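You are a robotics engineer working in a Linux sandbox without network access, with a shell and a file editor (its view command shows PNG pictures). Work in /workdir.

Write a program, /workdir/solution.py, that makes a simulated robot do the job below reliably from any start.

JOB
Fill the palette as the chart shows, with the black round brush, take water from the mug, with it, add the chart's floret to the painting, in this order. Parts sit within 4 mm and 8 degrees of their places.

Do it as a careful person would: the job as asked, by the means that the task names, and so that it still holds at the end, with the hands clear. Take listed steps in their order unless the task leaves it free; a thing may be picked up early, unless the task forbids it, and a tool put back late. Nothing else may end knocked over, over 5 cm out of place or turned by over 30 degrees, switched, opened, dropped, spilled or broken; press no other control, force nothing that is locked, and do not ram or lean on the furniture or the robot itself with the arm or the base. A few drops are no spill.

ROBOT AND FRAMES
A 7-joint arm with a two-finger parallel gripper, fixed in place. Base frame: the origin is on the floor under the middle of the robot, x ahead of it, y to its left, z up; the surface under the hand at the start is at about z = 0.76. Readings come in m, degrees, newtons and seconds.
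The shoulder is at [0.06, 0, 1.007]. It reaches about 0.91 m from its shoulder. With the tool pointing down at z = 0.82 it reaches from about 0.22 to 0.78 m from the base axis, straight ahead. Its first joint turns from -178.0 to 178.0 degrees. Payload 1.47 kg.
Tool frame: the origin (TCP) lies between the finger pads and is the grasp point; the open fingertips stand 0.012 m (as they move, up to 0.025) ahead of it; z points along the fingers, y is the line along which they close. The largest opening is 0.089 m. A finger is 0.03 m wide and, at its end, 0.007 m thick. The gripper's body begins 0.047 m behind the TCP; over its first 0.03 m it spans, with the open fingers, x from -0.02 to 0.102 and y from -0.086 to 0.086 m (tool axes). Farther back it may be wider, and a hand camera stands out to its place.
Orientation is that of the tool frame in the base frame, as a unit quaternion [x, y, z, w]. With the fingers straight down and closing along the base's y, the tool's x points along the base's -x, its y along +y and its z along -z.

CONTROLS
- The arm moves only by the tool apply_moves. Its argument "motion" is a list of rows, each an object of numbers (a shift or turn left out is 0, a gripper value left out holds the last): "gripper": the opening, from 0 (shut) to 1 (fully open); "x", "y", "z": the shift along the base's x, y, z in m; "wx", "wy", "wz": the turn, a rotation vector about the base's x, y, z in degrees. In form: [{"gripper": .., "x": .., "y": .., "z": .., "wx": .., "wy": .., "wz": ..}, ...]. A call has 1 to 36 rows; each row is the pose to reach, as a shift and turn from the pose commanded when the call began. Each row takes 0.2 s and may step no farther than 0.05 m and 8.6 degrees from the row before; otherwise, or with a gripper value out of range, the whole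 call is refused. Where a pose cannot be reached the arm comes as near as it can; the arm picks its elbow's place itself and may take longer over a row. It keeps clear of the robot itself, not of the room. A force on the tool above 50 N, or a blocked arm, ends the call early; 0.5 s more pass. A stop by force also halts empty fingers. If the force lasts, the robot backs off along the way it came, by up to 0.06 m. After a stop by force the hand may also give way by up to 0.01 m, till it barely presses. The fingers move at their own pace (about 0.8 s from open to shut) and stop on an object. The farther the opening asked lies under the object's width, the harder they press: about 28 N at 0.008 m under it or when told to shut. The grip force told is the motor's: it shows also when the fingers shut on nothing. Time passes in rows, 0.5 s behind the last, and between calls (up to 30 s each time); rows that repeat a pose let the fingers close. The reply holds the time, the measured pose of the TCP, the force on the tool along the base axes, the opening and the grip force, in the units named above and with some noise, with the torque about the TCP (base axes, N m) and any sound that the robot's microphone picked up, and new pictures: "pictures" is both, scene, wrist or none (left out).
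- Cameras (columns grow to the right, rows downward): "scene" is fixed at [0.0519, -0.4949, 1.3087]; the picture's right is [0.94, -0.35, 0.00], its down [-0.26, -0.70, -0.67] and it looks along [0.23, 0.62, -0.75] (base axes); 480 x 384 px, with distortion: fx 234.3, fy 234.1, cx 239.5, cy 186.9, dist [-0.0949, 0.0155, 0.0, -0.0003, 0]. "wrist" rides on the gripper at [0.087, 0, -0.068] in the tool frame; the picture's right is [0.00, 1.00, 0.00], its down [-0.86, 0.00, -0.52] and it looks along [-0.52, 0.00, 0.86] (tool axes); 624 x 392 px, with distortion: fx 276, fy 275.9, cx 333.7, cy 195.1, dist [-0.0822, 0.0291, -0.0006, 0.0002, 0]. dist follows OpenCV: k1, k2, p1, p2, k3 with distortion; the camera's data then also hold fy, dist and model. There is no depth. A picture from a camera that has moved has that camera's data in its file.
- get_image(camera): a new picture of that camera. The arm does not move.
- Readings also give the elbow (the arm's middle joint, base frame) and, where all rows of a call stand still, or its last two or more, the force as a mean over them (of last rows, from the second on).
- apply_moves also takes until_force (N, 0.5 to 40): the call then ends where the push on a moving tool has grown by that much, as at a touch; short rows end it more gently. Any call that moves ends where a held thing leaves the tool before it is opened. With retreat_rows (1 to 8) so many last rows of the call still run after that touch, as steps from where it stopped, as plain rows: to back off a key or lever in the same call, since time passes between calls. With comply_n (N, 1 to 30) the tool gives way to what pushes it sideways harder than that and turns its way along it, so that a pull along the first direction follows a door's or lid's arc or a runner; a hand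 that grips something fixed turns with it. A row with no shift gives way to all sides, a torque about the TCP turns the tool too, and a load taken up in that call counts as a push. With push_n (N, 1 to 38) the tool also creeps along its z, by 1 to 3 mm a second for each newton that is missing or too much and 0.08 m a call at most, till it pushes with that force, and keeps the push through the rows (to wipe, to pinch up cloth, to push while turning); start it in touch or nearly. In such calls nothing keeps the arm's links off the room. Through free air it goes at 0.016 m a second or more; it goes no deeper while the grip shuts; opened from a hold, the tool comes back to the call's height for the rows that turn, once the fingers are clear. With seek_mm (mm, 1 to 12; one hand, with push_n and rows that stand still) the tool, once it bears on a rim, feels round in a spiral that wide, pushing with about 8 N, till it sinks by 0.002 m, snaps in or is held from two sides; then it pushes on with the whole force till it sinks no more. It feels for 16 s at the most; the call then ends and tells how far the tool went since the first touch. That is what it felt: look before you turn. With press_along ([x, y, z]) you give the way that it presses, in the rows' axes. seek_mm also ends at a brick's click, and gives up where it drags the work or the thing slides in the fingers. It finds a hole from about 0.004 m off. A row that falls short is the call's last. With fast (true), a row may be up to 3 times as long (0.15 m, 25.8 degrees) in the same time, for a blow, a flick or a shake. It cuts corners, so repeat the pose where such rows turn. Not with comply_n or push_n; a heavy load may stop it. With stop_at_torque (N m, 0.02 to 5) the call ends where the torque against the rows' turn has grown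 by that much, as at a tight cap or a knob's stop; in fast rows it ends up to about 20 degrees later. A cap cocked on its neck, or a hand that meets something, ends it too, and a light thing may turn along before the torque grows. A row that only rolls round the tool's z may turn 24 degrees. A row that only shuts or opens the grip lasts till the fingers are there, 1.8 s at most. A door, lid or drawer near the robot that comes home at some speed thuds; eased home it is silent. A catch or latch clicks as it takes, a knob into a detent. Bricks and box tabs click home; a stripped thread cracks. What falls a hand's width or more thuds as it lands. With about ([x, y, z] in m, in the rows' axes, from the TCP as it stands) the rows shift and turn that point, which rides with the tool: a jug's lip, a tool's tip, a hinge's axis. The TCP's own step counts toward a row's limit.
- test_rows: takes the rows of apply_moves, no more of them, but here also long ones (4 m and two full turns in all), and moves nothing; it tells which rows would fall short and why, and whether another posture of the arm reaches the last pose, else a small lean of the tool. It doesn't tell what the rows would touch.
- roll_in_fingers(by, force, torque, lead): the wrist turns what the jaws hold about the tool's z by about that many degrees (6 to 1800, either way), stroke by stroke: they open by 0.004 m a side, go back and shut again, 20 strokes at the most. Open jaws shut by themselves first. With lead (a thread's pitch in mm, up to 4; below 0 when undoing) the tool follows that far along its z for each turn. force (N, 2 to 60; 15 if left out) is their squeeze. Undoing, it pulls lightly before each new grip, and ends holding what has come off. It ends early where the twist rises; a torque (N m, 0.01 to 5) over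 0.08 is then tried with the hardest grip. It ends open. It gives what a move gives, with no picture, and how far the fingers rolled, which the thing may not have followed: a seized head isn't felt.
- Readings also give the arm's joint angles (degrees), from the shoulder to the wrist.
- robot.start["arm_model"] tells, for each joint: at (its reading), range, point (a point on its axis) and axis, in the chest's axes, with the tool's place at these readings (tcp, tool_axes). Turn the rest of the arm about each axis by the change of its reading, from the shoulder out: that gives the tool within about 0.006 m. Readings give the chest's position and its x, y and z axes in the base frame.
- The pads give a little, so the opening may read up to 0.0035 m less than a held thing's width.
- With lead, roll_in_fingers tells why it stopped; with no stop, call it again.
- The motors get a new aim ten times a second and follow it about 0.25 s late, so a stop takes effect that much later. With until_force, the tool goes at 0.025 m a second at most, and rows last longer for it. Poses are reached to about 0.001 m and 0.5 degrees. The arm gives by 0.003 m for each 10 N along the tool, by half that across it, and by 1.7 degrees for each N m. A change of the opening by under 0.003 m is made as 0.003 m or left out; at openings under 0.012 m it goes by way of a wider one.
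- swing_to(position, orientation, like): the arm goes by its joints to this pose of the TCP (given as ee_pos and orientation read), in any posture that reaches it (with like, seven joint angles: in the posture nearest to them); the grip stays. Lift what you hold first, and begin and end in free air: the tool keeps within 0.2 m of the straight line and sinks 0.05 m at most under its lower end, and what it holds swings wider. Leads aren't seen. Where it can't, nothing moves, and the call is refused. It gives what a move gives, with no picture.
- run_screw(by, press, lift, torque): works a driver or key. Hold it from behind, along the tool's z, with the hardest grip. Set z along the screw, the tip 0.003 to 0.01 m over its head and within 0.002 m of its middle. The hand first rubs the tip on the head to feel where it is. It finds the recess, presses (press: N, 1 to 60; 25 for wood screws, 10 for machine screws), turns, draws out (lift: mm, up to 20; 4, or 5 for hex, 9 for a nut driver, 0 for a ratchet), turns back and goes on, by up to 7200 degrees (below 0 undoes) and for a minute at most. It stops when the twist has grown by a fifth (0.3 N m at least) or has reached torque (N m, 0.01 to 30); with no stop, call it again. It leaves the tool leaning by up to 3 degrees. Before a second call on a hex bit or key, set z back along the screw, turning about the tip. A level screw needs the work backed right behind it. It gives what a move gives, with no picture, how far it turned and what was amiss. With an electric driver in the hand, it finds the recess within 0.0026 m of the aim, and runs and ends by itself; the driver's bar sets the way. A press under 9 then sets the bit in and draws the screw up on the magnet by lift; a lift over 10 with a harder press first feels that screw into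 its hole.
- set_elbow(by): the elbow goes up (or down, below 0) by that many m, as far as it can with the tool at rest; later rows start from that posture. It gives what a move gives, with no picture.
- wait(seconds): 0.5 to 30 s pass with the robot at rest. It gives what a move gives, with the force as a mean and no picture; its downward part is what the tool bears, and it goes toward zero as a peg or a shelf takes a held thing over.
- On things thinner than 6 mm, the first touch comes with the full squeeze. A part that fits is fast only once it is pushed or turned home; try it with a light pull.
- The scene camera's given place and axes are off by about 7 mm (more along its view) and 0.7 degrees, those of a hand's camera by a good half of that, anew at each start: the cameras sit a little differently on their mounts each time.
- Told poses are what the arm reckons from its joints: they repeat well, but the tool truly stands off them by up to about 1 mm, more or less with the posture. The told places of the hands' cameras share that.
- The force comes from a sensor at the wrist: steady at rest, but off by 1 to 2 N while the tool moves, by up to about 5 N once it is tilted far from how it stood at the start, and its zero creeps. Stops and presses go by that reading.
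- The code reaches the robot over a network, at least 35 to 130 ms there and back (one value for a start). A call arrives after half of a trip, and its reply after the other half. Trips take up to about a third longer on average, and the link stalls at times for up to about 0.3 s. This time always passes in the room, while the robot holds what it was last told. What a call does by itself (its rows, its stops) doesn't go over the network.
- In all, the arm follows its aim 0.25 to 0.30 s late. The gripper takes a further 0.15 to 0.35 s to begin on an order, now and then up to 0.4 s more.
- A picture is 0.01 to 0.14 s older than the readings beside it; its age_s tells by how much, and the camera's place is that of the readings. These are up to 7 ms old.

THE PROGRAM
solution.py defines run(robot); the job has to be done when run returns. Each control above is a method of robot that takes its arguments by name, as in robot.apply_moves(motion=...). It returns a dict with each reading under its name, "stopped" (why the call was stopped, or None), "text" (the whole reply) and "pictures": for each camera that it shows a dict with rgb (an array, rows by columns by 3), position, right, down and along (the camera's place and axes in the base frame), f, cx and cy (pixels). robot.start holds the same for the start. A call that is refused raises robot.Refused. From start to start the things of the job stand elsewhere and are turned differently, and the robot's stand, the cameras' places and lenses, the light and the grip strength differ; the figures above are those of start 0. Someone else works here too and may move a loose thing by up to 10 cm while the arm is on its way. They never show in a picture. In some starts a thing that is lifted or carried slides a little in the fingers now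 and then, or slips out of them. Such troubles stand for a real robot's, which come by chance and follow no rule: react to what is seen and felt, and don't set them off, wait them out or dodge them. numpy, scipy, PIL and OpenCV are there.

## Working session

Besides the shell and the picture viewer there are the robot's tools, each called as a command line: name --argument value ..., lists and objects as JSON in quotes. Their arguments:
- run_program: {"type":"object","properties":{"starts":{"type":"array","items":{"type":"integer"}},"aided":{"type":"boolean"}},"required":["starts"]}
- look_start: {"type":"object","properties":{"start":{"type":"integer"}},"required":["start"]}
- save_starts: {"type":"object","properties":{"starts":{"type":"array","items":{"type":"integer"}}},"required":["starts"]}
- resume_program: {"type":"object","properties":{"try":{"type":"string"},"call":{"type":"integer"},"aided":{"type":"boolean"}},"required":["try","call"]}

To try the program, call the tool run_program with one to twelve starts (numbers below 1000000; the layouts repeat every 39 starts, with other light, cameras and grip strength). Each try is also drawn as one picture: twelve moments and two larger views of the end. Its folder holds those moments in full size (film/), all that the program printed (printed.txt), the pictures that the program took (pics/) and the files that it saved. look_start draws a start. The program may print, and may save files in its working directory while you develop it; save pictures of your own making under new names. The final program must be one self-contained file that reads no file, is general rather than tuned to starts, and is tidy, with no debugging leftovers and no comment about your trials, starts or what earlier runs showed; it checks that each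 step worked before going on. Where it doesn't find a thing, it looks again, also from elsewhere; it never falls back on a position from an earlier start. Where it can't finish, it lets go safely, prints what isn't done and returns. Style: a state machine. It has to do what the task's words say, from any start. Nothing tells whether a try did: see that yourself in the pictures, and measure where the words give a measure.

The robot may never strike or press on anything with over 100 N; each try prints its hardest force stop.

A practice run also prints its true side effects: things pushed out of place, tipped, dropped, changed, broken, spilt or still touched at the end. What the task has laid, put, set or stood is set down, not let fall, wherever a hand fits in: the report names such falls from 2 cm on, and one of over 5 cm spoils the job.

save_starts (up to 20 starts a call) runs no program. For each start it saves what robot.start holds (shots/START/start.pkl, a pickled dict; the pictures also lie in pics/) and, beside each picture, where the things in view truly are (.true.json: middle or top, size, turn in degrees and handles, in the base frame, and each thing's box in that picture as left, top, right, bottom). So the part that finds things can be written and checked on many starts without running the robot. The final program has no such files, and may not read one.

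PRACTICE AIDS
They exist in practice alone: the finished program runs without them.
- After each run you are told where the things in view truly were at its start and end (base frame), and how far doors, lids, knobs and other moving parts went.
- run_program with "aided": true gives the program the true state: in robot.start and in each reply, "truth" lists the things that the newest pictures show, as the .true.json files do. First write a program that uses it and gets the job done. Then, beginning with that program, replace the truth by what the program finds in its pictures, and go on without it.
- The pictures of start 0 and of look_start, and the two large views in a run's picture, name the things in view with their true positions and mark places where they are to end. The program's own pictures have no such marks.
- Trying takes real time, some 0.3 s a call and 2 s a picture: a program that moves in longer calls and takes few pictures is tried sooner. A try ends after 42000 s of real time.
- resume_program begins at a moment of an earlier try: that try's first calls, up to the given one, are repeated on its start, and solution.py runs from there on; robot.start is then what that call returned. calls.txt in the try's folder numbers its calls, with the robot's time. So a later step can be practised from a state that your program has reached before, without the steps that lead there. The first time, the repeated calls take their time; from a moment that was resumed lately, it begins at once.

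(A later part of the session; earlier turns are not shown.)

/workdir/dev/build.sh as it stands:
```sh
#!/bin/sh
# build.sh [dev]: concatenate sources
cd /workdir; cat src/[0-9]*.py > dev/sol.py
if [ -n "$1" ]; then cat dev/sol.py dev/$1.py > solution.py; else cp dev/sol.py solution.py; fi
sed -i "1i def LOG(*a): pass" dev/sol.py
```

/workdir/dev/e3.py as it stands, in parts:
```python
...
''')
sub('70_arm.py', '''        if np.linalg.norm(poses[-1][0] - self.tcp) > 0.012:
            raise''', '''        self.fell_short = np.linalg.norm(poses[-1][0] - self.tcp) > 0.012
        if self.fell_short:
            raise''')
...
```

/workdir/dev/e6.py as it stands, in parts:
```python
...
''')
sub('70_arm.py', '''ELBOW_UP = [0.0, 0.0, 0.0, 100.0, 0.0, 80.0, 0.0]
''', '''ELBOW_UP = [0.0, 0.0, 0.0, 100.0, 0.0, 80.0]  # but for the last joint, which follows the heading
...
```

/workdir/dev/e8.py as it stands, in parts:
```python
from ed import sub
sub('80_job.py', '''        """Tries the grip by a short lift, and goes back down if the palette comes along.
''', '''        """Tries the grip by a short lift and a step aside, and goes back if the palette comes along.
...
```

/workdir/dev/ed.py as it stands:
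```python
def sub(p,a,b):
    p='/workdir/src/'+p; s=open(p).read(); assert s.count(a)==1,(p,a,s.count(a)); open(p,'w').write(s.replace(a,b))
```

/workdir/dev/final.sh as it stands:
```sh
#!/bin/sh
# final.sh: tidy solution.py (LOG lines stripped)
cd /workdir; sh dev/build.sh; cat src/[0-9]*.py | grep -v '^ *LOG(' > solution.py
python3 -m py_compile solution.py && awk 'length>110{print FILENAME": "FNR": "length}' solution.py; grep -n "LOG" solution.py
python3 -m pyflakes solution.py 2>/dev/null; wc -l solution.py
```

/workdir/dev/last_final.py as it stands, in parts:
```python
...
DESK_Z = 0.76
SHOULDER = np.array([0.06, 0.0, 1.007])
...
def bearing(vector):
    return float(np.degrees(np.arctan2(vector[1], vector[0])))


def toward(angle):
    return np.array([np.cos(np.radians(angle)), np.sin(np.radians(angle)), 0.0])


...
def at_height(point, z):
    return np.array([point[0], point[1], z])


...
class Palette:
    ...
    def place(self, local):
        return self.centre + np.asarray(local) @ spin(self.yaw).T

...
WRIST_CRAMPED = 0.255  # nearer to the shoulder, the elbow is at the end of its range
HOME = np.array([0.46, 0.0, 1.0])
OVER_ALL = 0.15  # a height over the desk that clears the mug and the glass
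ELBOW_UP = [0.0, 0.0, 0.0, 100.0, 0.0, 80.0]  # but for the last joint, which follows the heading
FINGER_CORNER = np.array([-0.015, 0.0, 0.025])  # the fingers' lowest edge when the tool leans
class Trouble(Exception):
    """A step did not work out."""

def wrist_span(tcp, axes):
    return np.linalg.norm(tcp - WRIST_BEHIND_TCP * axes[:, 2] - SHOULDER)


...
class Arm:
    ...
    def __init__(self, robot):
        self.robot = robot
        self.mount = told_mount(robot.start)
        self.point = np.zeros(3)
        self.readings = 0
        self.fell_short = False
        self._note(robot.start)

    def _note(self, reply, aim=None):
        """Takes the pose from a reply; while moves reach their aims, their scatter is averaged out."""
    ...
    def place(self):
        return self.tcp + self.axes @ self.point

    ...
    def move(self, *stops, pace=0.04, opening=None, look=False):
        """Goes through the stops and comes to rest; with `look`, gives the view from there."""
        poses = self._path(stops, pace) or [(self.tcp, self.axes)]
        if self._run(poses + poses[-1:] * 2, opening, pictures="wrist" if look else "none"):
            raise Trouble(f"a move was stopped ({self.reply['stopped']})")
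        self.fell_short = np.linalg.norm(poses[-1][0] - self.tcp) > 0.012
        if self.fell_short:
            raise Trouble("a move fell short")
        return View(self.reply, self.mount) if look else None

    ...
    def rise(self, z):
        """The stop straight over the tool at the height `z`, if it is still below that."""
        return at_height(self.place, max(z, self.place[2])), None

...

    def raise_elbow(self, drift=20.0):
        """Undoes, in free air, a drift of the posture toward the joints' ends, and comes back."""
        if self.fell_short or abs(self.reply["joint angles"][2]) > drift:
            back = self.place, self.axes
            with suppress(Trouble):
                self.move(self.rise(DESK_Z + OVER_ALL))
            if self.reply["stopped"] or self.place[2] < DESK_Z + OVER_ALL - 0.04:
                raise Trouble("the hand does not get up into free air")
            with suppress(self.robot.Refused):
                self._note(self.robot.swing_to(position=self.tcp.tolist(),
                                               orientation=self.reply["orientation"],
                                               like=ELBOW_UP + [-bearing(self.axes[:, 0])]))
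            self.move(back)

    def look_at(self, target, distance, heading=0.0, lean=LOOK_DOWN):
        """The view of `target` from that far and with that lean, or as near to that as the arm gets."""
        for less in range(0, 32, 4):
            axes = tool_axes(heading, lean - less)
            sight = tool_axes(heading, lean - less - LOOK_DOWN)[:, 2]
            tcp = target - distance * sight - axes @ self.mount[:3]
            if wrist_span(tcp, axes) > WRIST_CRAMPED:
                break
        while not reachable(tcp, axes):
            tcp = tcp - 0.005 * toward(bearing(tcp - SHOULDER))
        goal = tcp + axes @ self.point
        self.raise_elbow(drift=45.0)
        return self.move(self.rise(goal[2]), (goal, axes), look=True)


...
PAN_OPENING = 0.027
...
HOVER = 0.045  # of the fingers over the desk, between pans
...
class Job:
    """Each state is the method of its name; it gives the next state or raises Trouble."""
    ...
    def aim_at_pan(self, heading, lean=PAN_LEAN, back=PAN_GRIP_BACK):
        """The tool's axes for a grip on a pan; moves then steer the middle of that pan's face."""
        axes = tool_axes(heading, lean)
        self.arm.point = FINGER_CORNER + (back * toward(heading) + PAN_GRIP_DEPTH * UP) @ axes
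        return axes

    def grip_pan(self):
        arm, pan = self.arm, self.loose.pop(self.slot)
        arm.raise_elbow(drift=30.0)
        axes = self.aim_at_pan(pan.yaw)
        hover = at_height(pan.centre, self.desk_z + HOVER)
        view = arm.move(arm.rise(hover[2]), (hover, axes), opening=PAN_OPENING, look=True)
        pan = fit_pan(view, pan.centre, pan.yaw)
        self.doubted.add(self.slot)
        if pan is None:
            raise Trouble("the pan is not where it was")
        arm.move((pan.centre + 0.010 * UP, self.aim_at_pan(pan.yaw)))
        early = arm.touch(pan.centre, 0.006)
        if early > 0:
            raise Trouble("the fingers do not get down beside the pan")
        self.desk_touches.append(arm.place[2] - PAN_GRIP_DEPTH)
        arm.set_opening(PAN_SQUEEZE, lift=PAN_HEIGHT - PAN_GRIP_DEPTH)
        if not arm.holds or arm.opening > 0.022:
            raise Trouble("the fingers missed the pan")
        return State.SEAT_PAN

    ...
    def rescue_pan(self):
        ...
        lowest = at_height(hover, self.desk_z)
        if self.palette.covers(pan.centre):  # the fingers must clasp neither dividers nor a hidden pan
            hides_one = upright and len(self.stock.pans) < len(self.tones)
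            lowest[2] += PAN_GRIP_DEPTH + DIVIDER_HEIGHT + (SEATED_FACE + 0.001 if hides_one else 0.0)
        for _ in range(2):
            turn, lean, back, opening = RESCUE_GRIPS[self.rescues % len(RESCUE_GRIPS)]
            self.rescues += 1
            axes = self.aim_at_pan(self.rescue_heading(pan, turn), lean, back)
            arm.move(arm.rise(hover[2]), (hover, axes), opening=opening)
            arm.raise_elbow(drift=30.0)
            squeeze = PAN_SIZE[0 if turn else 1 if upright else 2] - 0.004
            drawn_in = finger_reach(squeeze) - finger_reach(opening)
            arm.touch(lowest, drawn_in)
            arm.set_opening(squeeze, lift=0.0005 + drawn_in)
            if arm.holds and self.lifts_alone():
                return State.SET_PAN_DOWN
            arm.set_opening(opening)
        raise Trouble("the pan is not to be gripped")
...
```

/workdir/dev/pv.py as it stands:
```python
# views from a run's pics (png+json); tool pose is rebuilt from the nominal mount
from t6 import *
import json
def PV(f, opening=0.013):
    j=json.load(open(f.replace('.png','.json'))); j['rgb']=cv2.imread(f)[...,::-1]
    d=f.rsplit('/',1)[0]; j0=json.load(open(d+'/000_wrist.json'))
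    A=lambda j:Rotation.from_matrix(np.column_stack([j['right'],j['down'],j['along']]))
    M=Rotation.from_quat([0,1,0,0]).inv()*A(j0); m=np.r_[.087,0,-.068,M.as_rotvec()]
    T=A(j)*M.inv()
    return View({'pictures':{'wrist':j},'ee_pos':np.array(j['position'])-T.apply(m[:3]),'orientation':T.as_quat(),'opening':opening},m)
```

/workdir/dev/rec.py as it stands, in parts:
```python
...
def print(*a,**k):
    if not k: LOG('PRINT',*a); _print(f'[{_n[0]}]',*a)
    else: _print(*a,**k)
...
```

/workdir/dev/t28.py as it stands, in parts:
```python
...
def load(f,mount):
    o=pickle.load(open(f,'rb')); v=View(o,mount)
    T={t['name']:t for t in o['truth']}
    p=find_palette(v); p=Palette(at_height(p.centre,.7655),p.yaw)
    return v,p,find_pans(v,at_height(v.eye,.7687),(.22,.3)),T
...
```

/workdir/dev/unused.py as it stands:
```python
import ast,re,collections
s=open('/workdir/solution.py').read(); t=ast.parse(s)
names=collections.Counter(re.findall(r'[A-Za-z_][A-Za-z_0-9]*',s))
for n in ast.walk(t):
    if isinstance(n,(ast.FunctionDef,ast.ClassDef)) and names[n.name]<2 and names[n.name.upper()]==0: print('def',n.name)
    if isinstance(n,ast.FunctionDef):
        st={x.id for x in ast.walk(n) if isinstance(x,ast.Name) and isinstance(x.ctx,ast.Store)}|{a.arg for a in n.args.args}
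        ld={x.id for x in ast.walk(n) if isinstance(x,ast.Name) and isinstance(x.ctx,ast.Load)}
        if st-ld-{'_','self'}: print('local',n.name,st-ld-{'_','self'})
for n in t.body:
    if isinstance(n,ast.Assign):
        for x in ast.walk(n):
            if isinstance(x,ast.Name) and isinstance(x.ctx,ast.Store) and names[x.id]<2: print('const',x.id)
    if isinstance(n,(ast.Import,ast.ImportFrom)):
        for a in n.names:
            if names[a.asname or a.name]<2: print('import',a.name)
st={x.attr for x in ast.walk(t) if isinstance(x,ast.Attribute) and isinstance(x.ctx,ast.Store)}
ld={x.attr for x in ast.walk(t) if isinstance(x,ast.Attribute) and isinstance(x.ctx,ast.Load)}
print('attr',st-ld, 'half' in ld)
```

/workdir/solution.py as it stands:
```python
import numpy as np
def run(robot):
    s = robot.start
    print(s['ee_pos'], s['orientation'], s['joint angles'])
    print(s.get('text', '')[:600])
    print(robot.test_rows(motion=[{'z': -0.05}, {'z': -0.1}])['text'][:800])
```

```bash
cd /workdir; cat dev/rec.py | head -60; (cat dev/last_final.py; cat <<'EOF'

def run(robot):
    class R:
        start = robot.start; Refused = robot.Refused
        def apply_moves(self, **k):
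            r = robot.apply_moves(**k); print('mv', len(k['motion']), r['ee_pos'], r['joint angles'], r['stopped'], [l for l in r['text'].split('\n') if 'short' in l or 'reach' in l]); return r
        def swing_to(self, **k):
            try:
                r = robot.swing_to(**k)
            except robot.Refused as e:
                print('REFUSED', e); raise
            print('sw', r['ee_pos'], r['joint angles']); return r
    job = Job(R()); arm = job.arm
    arm.point = FINGER_CORNER
    try:
        arm.raise_elbow(drift=30.0)
        axes = job.aim_at_pan(-11)
        hover = np.array([0.422, 0.108, 0.76 + HOVER])
        arm.move(arm.rise(hover[2]), (hover, axes), opening=PAN_OPENING)
    except Trouble as t:
        print(t)
    for _ in range(2):
        try:
            arm.look_at(np.array([0.466, 0.064, 0.766]), 0.28)
        except Trouble as t:
            print(t)
EOF
) > solution.py
```

```text
import pickle, sys
np.set_printoptions(suppress=True,precision=2,linewidth=170)
_log=open('log.txt','w'); _n=[0,0]; _cl=open('calls.log','w')
def LOG(*a): print(f'[{_n[0]},{_n[1]}]',*a,file=_log,flush=True)
class Rec:
    def __init__(s,r):
        s.r=r; s.start=r.start; s.Refused=r.Refused
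    def __getattr__(s,k):
        def f(**kw):
            _n[1]+=1
            o=getattr(s.r,k)(**kw)
            print(_n[1],np.array(o['ee_pos'])*1e3,o['contact_force'],o['opening'],bool(o['stopped']),file=_cl,flush=True)
            if o.get('pictures'):
                fr=sys._getframe(); tag='x'
                while fr:
                    if fr.f_code.co_name.upper() in State.__members__: tag=fr.f_code.co_name
                    fr=fr.f_back
                _n[0]+=1; pickle.dump(o,open(f'{_n[0]:03d}_{tag}.pkl','wb'))
            return o
        return f
_run=run; _print=print
def print(*a,**k):
    if not k: LOG('PRINT',*a); _print(f'[{_n[0]}]',*a)
    else: _print(*a,**k)
def run(robot): _run(Rec(robot))
```

resume_program --try "036_start122" --call 122

```text
start 122: the program crashed; ended at 269 s after 0 calls; force stops 0; side effects: none; picture: runs/038_start122/film.png
truly, at the start (base frame, m): lemon yellow paint pan middle [0.505, 0.212, 0.764], turned -64.0 degrees; yellow ochre paint pan middle [0.523, -0.177, 0.764], turned -96.0 degrees; orange paint pan middle [0.438, -0.185, 0.764], turned -95.0 degrees; scarlet paint pan middle [0.563, 0.251, 0.764], turned -89.0 degrees; rose paint pan middle [0.513, -0.104, 0.764], turned -82.0 degrees; violet paint pan middle [0.571, 0.212, 0.764], turned -93.0 degrees; ultramarine paint pan middle [0.576, -0.164, 0.764], turned -92.0 degrees; turquoise paint pan middle [0.433, 0.285, 0.764], turned -88.0 degrees; sap green paint pan middle [0.566, -0.115, 0.764], turned -95.0 degrees; burnt sienna paint pan middle [0.455, 0.223, 0.764], turned -93.0 degrees; blue grey paint pan middle [0.491, 0.271, 0.764], turned -92.0 degrees; lamp black paint pan middle [0.426, -0.129, 0.764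], turned -91.0 degrees; black round brush middle [0.705, -0.006, 0.774], turned -57.0 degrees; marbled mug middle [0.711, -0.168, 0.812], turned -93.0 degrees; begun flower painting middle [0.75, 0.047, 0.769], its own corners [[0.678, 0.125, 0.769], [0.651, 0.009, 0.769], [0.821, -0.031, 0.769], [0.848, 0.085, 0.769]], 100% lying open; folding palette middle [0.524, 0.053, 0.766], turned -101.0 degrees
truly, at the end (base frame, m): lemon yellow paint pan middle [0.563, 0.145, 0.766], turned -101.0 degrees; yellow ochre paint pan middle [0.556, 0.107, 0.766], turned -101.0 degrees; orange paint pan middle [0.549, 0.068, 0.766], turned -101.0 degrees; scarlet paint pan middle [0.54, 0.03, 0.766], turned -101.0 degrees; rose paint pan middle [0.533, -0.007, 0.766], turned -101.0 degrees; violet paint pan middle [0.422, 0.108, 0.764], turned -101.0 degrees; ultramarine paint pan middle [0.576, -0.164, 0.764], turned -92.0 degrees; sap green paint pan middle [0.566, -0.115, 0.764], turned -95.0 degrees; burnt sienna paint pan middle [0.455, 0.223, 0.764], turned -93.0 degrees; blue grey paint pan middle [0.491, 0.271, 0.764], turned -92.0 degrees; lamp black paint pan middle [0.426, -0.129, 0.764], turned -91.0 degrees; black round brush middle [0.705, -0.006, 0.774], turned -57.0 degrees; marbled mug middle [0.711, -0.168, 0.812], turned -93.0 degrees; begun flower painting middle [0.749, 0.047, 0.769], its own corners [[0.678, 0.125, 0.769], [0.651, 0.009, 0.769], [0.821, -0.031, 0.769], [0.848, 0.085, 0.769]], 100% lying open; folding palette middle [0.525, 0.053, 0.766], turned -101.0 degrees; palette lid middle [0.614, 0.036, 0.762], turned to 180.0 degrees (shut 0.0, open 180.0)
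truly, parts that move: palette lid turns from 0 (shut) to 180 (open) degrees: 180 at the start, 180 to 180 on the way, 180 at the end
Traceback (most recent call last):
  File "solution.py", line 1669, in run
    job = Job(R()); arm = job.arm
  File "solution.py", line 1041, in __init__
    self.arm = Arm(robot)
               ~~~^^^^^^^
  File "solution.py", line 853, in __init__
    self.mount = told_mount(robot.start)
                 ~~~~~~~~~~^^^^^^^^^^^^^
  File "solution.py", line 97, in told_mount
    picture, tool = reply["pictures"]["wrist"], Rotation.from_quat(reply["orientation"])
                    ~~~~~~~~~~~~~~~~~^^^^^^^^^
KeyError: 'wrist'
```

```bash
cd /workdir; sed -i 's/        start = robot.start; Refused = robot.Refused/        start = robot.apply_moves(motion=[{}], pictures="wrist"); Refused = robot.Refused/' solution.py; tail -28 solution.py | head -6
```

```text
            state = job.recover(state)
    print(f"Not done: {', '.join(job.undone())}." if job.undone() else "The job is done.")

def run(robot):
    class R:
        start = robot.apply_moves(motion=[{}], pictures="wrist"); Refused = robot.Refused
```

resume_program --try "036_start122" --call 122

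```text
start 122: the program ran to its end; ended at 283 s after 13 calls; force stops 0; side effects: none; picture: runs/039_start122/film.png
truly, at the start (base frame, m): lemon yellow paint pan middle [0.505, 0.212, 0.764], turned -64.0 degrees; yellow ochre paint pan middle [0.523, -0.177, 0.764], turned -96.0 degrees; orange paint pan middle [0.438, -0.185, 0.764], turned -95.0 degrees; scarlet paint pan middle [0.563, 0.251, 0.764], turned -89.0 degrees; rose paint pan middle [0.513, -0.104, 0.764], turned -82.0 degrees; violet paint pan middle [0.571, 0.212, 0.764], turned -93.0 degrees; ultramarine paint pan middle [0.576, -0.164, 0.764], turned -92.0 degrees; turquoise paint pan middle [0.433, 0.285, 0.764], turned -88.0 degrees; sap green paint pan middle [0.566, -0.115, 0.764], turned -95.0 degrees; burnt sienna paint pan middle [0.455, 0.223, 0.764], turned -93.0 degrees; blue grey paint pan middle [0.491, 0.271, 0.764], turned -92.0 degrees; lamp black paint pan middle [0.426, -0.129, 0.764], turned -91.0 degrees; black round brush middle [0.705, -0.006, 0.774], turned -57.0 degrees; marbled mug middle [0.711, -0.168, 0.812], turned -93.0 degrees; begun flower painting middle [0.75, 0.047, 0.769], its own corners [[0.678, 0.125, 0.769], [0.651, 0.009, 0.769], [0.821, -0.031, 0.769], [0.848, 0.085, 0.769]], 100% lying open; folding palette middle [0.524, 0.053, 0.766], turned -101.0 degrees
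truly, at the end (base frame, m): lemon yellow paint pan middle [0.563, 0.145, 0.766], turned -101.0 degrees; yellow ochre paint pan middle [0.556, 0.107, 0.766], turned -101.0 degrees; orange paint pan middle [0.549, 0.068, 0.766], turned -101.0 degrees; scarlet paint pan middle [0.54, 0.03, 0.766], turned -101.0 degrees; rose paint pan middle [0.533, -0.007, 0.766], turned -101.0 degrees; violet paint pan middle [0.422, 0.108, 0.764], turned -101.0 degrees; ultramarine paint pan middle [0.576, -0.164, 0.764], turned -92.0 degrees; sap green paint pan middle [0.566, -0.115, 0.764], turned -95.0 degrees; burnt sienna paint pan middle [0.455, 0.223, 0.764], turned -93.0 degrees; blue grey paint pan middle [0.491, 0.271, 0.764], turned -92.0 degrees; lamp black paint pan middle [0.426, -0.129, 0.764], turned -91.0 degrees; black round brush middle [0.705, -0.006, 0.774], turned -57.0 degrees; marbled mug middle [0.711, -0.168, 0.812], turned -93.0 degrees; begun flower painting middle [0.749, 0.047, 0.769], its own corners [[0.678, 0.125, 0.769], [0.651, 0.009, 0.769], [0.821, -0.031, 0.769], [0.848, 0.085, 0.769]], 100% lying open; folding palette middle [0.525, 0.053, 0.766], turned -101.0 degrees; palette lid middle [0.614, 0.036, 0.762], turned to 180.0 degrees (shut 0.0, open 180.0)
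truly, parts that move: palette lid turns from 0 (shut) to 180 (open) degrees: 180 at the start, 180 to 180 on the way, 180 at the end
mv 3 [0.4037, -0.1039, 0.9493] [-55.1, -46.8, 34.3, 161.4, 57.8, 43.9, -62.3] None []
sw [0.4037, -0.1038, 0.9493] [-52.6, -45.8, 32.3, 161.7, 56.0, 42.2, -61.0]
mv 3 [0.4037, -0.1039, 0.9493] [-52.6, -45.8, 32.3, 161.7, 56.0, 42.2, -61.0] None []
mv 10 [0.4036, -0.1024, 0.9483] [-52.3, -45.9, 32.5, 161.9, 56.2, 42.1, -60.9] None ["out of reach, approached as far as the arm can: row 2 (row 2: the arm would meet the robot's body; short by 0.034 m and 2.0 degrees)"]
a move fell short
mv 3 [0.4035, -0.1026, 0.9483] [-52.4, -45.9, 32.5, 161.9, 56.2, 42.1, -60.9] None []
sw [0.4035, -0.1026, 0.9481] [-54.8, -47.0, 34.5, 161.7, 58.1, 43.8, -62.2]
mv 3 [0.4035, -0.1026, 0.9483] [-54.8, -47.0, 34.5, 161.6, 58.0, 43.7, -62.2] None []
mv 8 [0.4046, -0.1008, 0.9482] [-54.6, -47.0, 34.8, 161.6, 58.2, 43.6, -61.9] None ["out of reach, approached as far as the arm can: row 2 (row 2: the arm would meet the robot's body; short by 0.032 m and 0.0 degrees)"]
a move fell short
mv 3 [0.4045, -0.1008, 0.9482] [-54.6, -47.0, 34.8, 161.6, 58.2, 43.6, -61.9] None []
sw [0.4045, -0.1008, 0.9481] [-54.6, -47.0, 34.8, 161.6, 58.2, 43.6, -61.9]
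mv 3 [0.4045, -0.1008, 0.9482] [-54.6, -47.0, 34.8, 161.6, 58.2, 43.6, -61.9] None []
mv 8 [0.4055, -0.0993, 0.9478] [-54.5, -47.0, 35.0, 161.6, 58.3, 43.5, -61.6] None ["out of reach, approached as far as the arm can: row 2 (row 2: the arm would meet the robot's body; short by 0.032 m and 0.0 degrees)"]
a move fell short
```

```bash
cd /workdir; cat > dev/e9.py <<'EOF'
from ed import sub
sub('70_arm.py', '''HOME = np.array([0.46, 0.0, 1.0])
''', '''ROOMY = 0.5  # with the hand this far from the shoulder, the elbow is clear of the robot's body
HOME = np.array([0.46, 0.0, 1.0])
''')
sub('70_arm.py', '''def wrist_span(''', '''class FellShort(Trouble):
    """The arm did not get to a pose."""


def wrist_span(''')
sub('70_arm.py', '''        self.fell_short = False
''', '')
sub('70_arm.py', '''        self.fell_short = np.linalg.norm(poses[-1][0] - self.tcp) > 0.012
        if self.fell_short:
            raise Trouble("a move fell short")
''', '''        if np.linalg.norm(poses[-1][0] - self.tcp) > 0.012:
            raise FellShort("a move fell short")
''')
s = open('/workdir/src/70_arm.py').read()
a, b = s.index('    def raise_elbow('), s.index('    def look_at(')
sub('70_arm.py', s[a:b], '''    def _swing_elbow_up(self):
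        with suppress(self.robot.Refused):
            self._note(self.robot.swing_to(position=self.tcp.tolist(), orientation=self.reply["orientation"],
                                           like=ELBOW_UP + [-bearing(self.axes[:, 0])]))
        LOG('elbow', self.reply["joint angles"])

    def raise_elbow(self, drift=20.0):
        """Undoes, in free air, a drift of the posture toward the joints' ends, and comes back."""
        if abs(self.reply["joint angles"][2]) > drift:
            back = self.place, self.axes
            self.move(self.rise(DESK_Z + OVER_ALL))
            self._swing_elbow_up()
            self.move(back)

    def stretch_out(self):
        """Frees an arm that is up against its own body or a joint's end."""
        z = max(self.place[2], DESK_Z + OVER_ALL)
        out = SHOULDER + ROOMY * toward(bearing(self.place - SHOULDER))
        for goal, least in ((self.place, 0.04), (out, OVER_ALL - 0.04)):
            with suppress(FellShort):
                self.move((at_height(goal, z), None))
            if self.place[2] < DESK_Z + least:
                raise Trouble("the hand does not get up into free air")
        self._swing_elbow_up()

    def travel(self, goal, axes, drift, **options):
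        """Goes to a pose in free air; where the arm is in its own way, by a detour farther out."""
        with suppress(FellShort):
            self.raise_elbow(drift)
            return self.move(self.rise(goal[2]), (goal, axes), **options)
        LOG('DETOUR', self.reply["joint angles"], self.place * 1e3, goal * 1e3)
        self.stretch_out()
        beyond = at_height(SHOULDER + ROOMY * toward(bearing(goal - SHOULDER)), max(self.place[2], goal[2]))
        return self.move((beyond, axes), (goal, None), **options)

''')
sub('70_arm.py', '''        goal = tcp + axes @ self.point
        self.raise_elbow(drift=45.0)
        return self.move(self.rise(goal[2]), (goal, axes), look=True)
''', '''        return self.travel(tcp + axes @ self.point, axes, drift=45.0, look=True)
''')
sub('80_job.py', '''        arm.raise_elbow(drift=30.0)
        axes = self.aim_at_pan(pan.yaw)
        hover = at_height(pan.centre, self.desk_z + HOVER)
        view = arm.move(arm.rise(hover[2]), (hover, axes), opening=PAN_OPENING, look=True)
''', '''        hover = at_height(pan.centre, self.desk_z + HOVER)
        view = arm.travel(hover, self.aim_at_pan(pan.yaw), drift=30.0, opening=PAN_OPENING, look=True)
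''')
sub('80_job.py', '''            arm.move(arm.rise(hover[2]), (hover, axes), opening=opening)
''', '''            arm.travel(hover, axes, drift=45.0, opening=opening)
''')
EOF
python3 dev/e9.py; sh dev/final.sh; python3 dev/unused.py; cp solution.py dev/last_final.py
cat > dev/probe.py <<'EOF'

def run(robot):
    np.set_printoptions(suppress=True, precision=0)
    class R:
        start = robot.apply_moves(motion=[{}], pictures="wrist"); Refused = robot.Refused
        def apply_moves(self, **k):
            r = robot.apply_moves(**k)
            t = [l[48:110] for l in r['text'].split('\n') if 'short' in l or 'reach' in l]
            if t: print('   ', r['ee_pos'], t)
            return r
        def swing_to(self, **k):
            return robot.swing_to(**k)
    job = Job(R()); arm = job.arm
    pal = Palette(np.array([0.524, 0.053, 0.766]), -11)
    def tr(name, f):
        try: f(); print(name, 'ok')
        except Trouble as t: print(name, 'FAILED', t)
    tr('grip', lambda: arm.travel(np.array([0.422, 0.108, 0.76 + HOVER]), job.aim_at_pan(-11), 30.0))
    for y0 in (0.053, 0.003, 0.153):
        pal.centre[1] = y0
        for x, y in ((-0.06, 0), (-0.07, 0.17), (-0.05, -0.17), (-0.17, -0.12), (-0.17, 0.12), (0.05, 0.25), (0.05, -0.2)):
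            tr(f'look {y0} {x} {y}', lambda: arm.look_at(pal.place([x, y, 0]), 0.28))
    for p in ((0.41, 0.0), (0.40, -0.06), (0.36, 0.02), (0.34, -0.1), (0.34, 0.15)):
        tr(f'near {p}', lambda: arm.look_at(np.array([*p, 0.76]), 0.19))
        tr(f'grip {p}', lambda: arm.travel(np.array([*p, 0.76 + HOVER]), job.aim_at_pan(-11), 30.0))
EOF
cat dev/last_final.py dev/probe.py > solution.py
```

```text
1674 solution.py
attr set() False
```

resume_program --try "036_start122" --call 122

```text
start 122: the program ran to its end; ended at 376 s after 52 calls; force stops 0; side effects: none; picture: runs/040_start122/film.png
truly, at the start (base frame, m): lemon yellow paint pan middle [0.505, 0.212, 0.764], turned -64.0 degrees; yellow ochre paint pan middle [0.523, -0.177, 0.764], turned -96.0 degrees; orange paint pan middle [0.438, -0.185, 0.764], turned -95.0 degrees; scarlet paint pan middle [0.563, 0.251, 0.764], turned -89.0 degrees; rose paint pan middle [0.513, -0.104, 0.764], turned -82.0 degrees; violet paint pan middle [0.571, 0.212, 0.764], turned -93.0 degrees; ultramarine paint pan middle [0.576, -0.164, 0.764], turned -92.0 degrees; turquoise paint pan middle [0.433, 0.285, 0.764], turned -88.0 degrees; sap green paint pan middle [0.566, -0.115, 0.764], turned -95.0 degrees; burnt sienna paint pan middle [0.455, 0.223, 0.764], turned -93.0 degrees; blue grey paint pan middle [0.491, 0.271, 0.764], turned -92.0 degrees; lamp black paint pan middle [0.426, -0.129, 0.764], turned -91.0 degrees; black round brush middle [0.705, -0.006, 0.774], turned -57.0 degrees; marbled mug middle [0.711, -0.168, 0.812], turned -93.0 degrees; begun flower painting middle [0.75, 0.047, 0.769], its own corners [[0.678, 0.125, 0.769], [0.651, 0.009, 0.769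], [0.821, -0.031, 0.769], [0.848, 0.085, 0.769]], 100% lying open; folding palette middle [0.524, 0.053, 0.766], turned -101.0 degrees
truly, at the end (base frame, m): violet paint pan middle [0.422, 0.108, 0.764], turned -101.0 degrees; ultramarine paint pan middle [0.576, -0.164, 0.764], turned -92.0 degrees; turquoise paint pan middle [0.433, 0.285, 0.764], turned -88.0 degrees; sap green paint pan middle [0.566, -0.115, 0.764], turned -95.0 degrees; burnt sienna paint pan middle [0.455, 0.223, 0.764], turned -93.0 degrees; blue grey paint pan middle [0.491, 0.271, 0.764], turned -92.0 degrees; lamp black paint pan middle [0.426, -0.129, 0.764], turned -91.0 degrees; black round brush middle [0.705, -0.006, 0.774], turned -57.0 degrees; marbled mug middle [0.711, -0.168, 0.812], turned -93.0 degrees; begun flower painting middle [0.749, 0.047, 0.769], its own corners [[0.678, 0.125, 0.769], [0.651, 0.009, 0.769], [0.821, -0.031, 0.769], [0.848, 0.085, 0.769]], 100% lying open; folding palette middle [0.525, 0.053, 0.766], turned -101.0 degrees; eraser middle [0.53, 0.32, 0.766], turned -20.0 degrees; palette lid middle [0.614, 0.036, 0.762], turned to 180.0 degrees (shut 0.0, open 180.0); blank watercolour sheet middle [0.545, 0.52, 0.76], its own corners [[0.455, 0.575, 0.76], [0.461, 0.456, 0.76], [0.636, 0.465, 0.76], [0.629, 0.584, 0.76]], 100% lying open; dark red round brush middle [0.676, -0.118, 0.783], turned -51.0 degrees; flower book middle [0.782, 0.175, 0.772], turned -103.0 degrees
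truly, parts that move: palette lid turns from 0 (shut) to 180 (open) degrees: 180 at the start, 180 to 180 on the way, 180 at the end
    [0.4036, -0.1024, 0.9483] ["row 2 (row 2: the arm would meet the robot's body; short by 0."]
grip ok
look 0.053 -0.06 0 ok
look 0.053 -0.07 0.17 ok
look 0.053 -0.05 -0.17 ok
look 0.053 -0.17 -0.12 ok
look 0.053 -0.17 0.12 ok
look 0.053 0.05 0.25 ok
look 0.053 0.05 -0.2 ok
look 0.003 -0.06 0 ok
look 0.003 -0.07 0.17 ok
look 0.003 -0.05 -0.17 ok
look 0.003 -0.17 -0.12 ok
look 0.003 -0.17 0.12 ok
look 0.003 0.05 0.25 ok
look 0.003 0.05 -0.2 ok
look 0.153 -0.06 0 ok
look 0.153 -0.07 0.17 ok
look 0.153 -0.05 -0.17 ok
look 0.153 -0.17 -0.12 ok
look 0.153 -0.17 0.12 ok
look 0.153 0.05 0.25 ok
look 0.153 0.05 -0.2 ok
near (0.41, 0.0) ok
grip (0.41, 0.0) ok
near (0.4, -0.06) ok
grip (0.4, -0.06) ok
near (0.36, 0.02) ok
grip (0.36, 0.02) ok
near (0.34, -0.1) ok
grip (0.34, -0.1) ok
near (0.34, 0.15) ok
grip (0.34, 0.15) ok
```

```bash
cd /workdir; cp dev/last_final.py solution.py; python3 - <<'EOF'
import glob,json
from PIL import Image
fs=sorted(glob.glob('runs/036_start122/pics/*_wrist.png'))
for f in fs[-14:]:
    j=json.load(open(f[:-4]+'.json')); print(f[-13:], [round(v,3) for v in j['position']])
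sel=fs[-14:-6]
im=Image.new('RGB',(624*2,392*2))
for i,f in enumerate([fs[-14],fs[-13],fs[-11],fs[-9]]):
    im.paste(Image.open(f),((i%2)*624,(i//2)*392))
im.save('v/a.png')
EOF
```

```text
126_wrist.png [0.467, 0.066, 1.052]
128_wrist.png [0.487, 0.234, 1.052]
129_wrist.png [0.443, -0.104, 1.052]
134_wrist.png [0.665, 0.223, 0.965]
143_wrist.png [0.722, 0.218, 0.884]
148_wrist.png [0.449, 0.109, 0.954]
149_wrist.png [0.465, 0.065, 1.052]
150_wrist.png [0.488, 0.234, 1.051]
151_wrist.png [0.444, -0.103, 1.052]
156_wrist.png [0.444, -0.1, 1.05]
160_wrist.png [0.444, -0.1, 1.052]
165_wrist.png [0.444, -0.1, 1.052]
169_wrist.png [0.444, -0.1, 1.052]
173_wrist.png [0.444, -0.1, 1.052]
```

View /workdir/v/a.png

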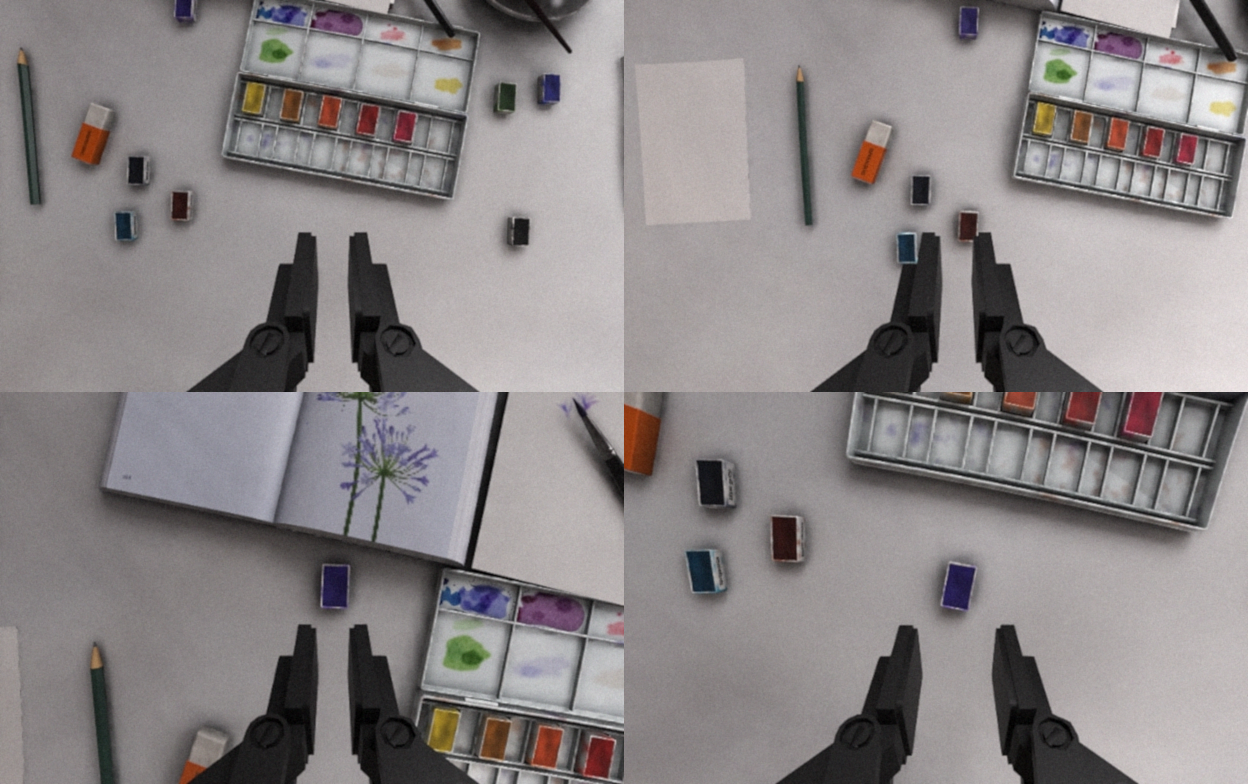

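```bash
cd /workdir; sh dev/final.sh; cmp solution.py dev/last_final.py && echo same; python3 dev/fl2.py runs/036_start11* runs/036_start12[013] 2>&1 | tail -14
```

```text
1674 solution.py
same
036_start112 4 stroke pictures; lengths mm [14.2, 15.2, 15.2, 15.3]
036_start113 4 stroke pictures; lengths mm [15.2, 14.7, 14.6, 15.5]
036_start114 4 stroke pictures; lengths mm [15.3, 15.3, 13.8, 14.6]
036_start115 4 stroke pictures; lengths mm [13.6, 15.1, 13.9, 14.3]
036_start116 4 stroke pictures; lengths mm [13.6, 14.0, 14.8, 15.5]
036_start117 4 stroke pictures; lengths mm [14.8, 15.6, 15.1, 14.9]
036_start118 4 stroke pictures; lengths mm [15.2, 15.5, 15.0, 14.7]
036_start119 4 stroke pictures; lengths mm [14.3, 14.6, 15.5, 14.0]
036_start120 4 stroke pictures; lengths mm [13.8, 14.4, 14.6, 14.9]
036_start121 4 stroke pictures; lengths mm [15.2, 14.6, 15.2, 14.7]
036_start123 4 stroke pictures; lengths mm [15.7, 15.2, 15.0, 13.5]
```

View /workdir/v/a.png

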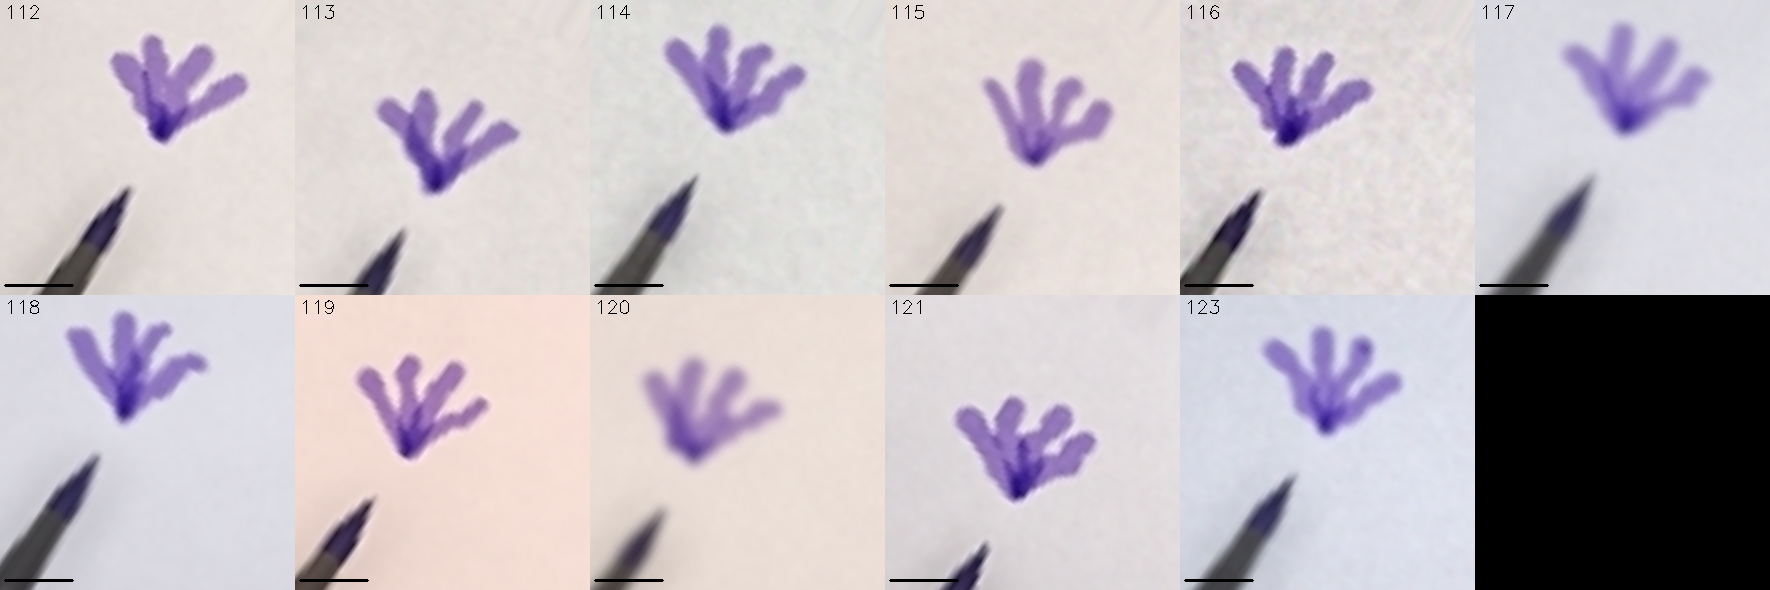

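```bash
cd /workdir; cat dev/pandrop.py | tail -45; sh dev/build.sh pandrop
```

```text
            if o.get('pictures'):
                fr=sys._getframe(); tag='x'
                while fr:
                    if fr.f_code.co_name.upper() in State.__members__: tag=fr.f_code.co_name
                    fr=fr.f_back
                _n[0]+=1; pickle.dump(o,open(f'{_n[0]:03d}_{tag}.pkl','wb'))
            return o
        return f
_run=run; _print=print
def print(*a,**k):
    if not k: LOG('PRINT',*a); _print(f'[{_n[0]}]',*a)
    else: _print(*a,**k)
def run(robot): _run(Rec(robot))
# practice only: let every pan go once on its way over the palette; end when the palette is filled
_seat=Job.seat_pan; _done=set(); _rng=[]
def seat(self):
    if self.slot in _done: return _seat(self)
    if not _rng: _rng.append(np.random.default_rng(int(abs(self.palette.centre[0])*1e6)))
    _done.add(self.slot); arm=self.arm
    seat = self.palette.slot(self.slot) + PAN_GRIP_DEPTH * UP
    over = at_height(seat, self.desk_z + CARRY)
    axes=self.aim_at_pan(self.palette.yaw)
    poses=arm._path([arm.rise(over[2]), (over, axes)],CARRY_PACE)
    ks=[k for k,(t,a) in enumerate(poses) if self.palette.covers(t+a@arm.point,0.025)]
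    k=_rng[0].choice(ks[:-1] or ks); rows=[]
    if 0: k=min(k for k,(t,a) in enumerate(poses) if self.palette.covers(t+a@arm.point,0.008))
    for i,(tcp,ax) in enumerate((poses+poses[-1:]*2)[:k+3]):
        turn = Rotation.from_matrix(ax @ arm.axes.T).as_rotvec(degrees=True)
        row = dict(zip(("x", "y", "z", "wx", "wy", "wz"), map(float, [*tcp - arm.tcp, *turn])))
        if i>=k: row['gripper']=.027/FULL_OPENING
        rows.append(row)
    arm._note(arm.robot.apply_moves(motion=rows[:36]))
    arm.move(arm.rise(self.desk_z+HOVER)); arm.set_opening(PAN_SQUEEZE)
    LOG('TESTDROP',self.slot,k,ks)
    self.lost_at = at_height(arm.place, self.desk_z + PAN_HEIGHT)
    return State.FIND_PANS
Job.seat_pan=seat
Job.feel_paper=lambda self: State.RETREAT

_sp=Job.sight_pan
def sp(self,near):
    r=_sp(self,near)
    LOG('TRUE',[(t['name'][:9],t['centre'],t['yaw'],t.get('tilt')) for t in self.arm.reply['truth'] if 'paint pan' in t['name'] and (t.get('tilt',0)>8 or t['centre'][2]>.767)],near*1e3)
    return r
Job.sight_pan=sp
```

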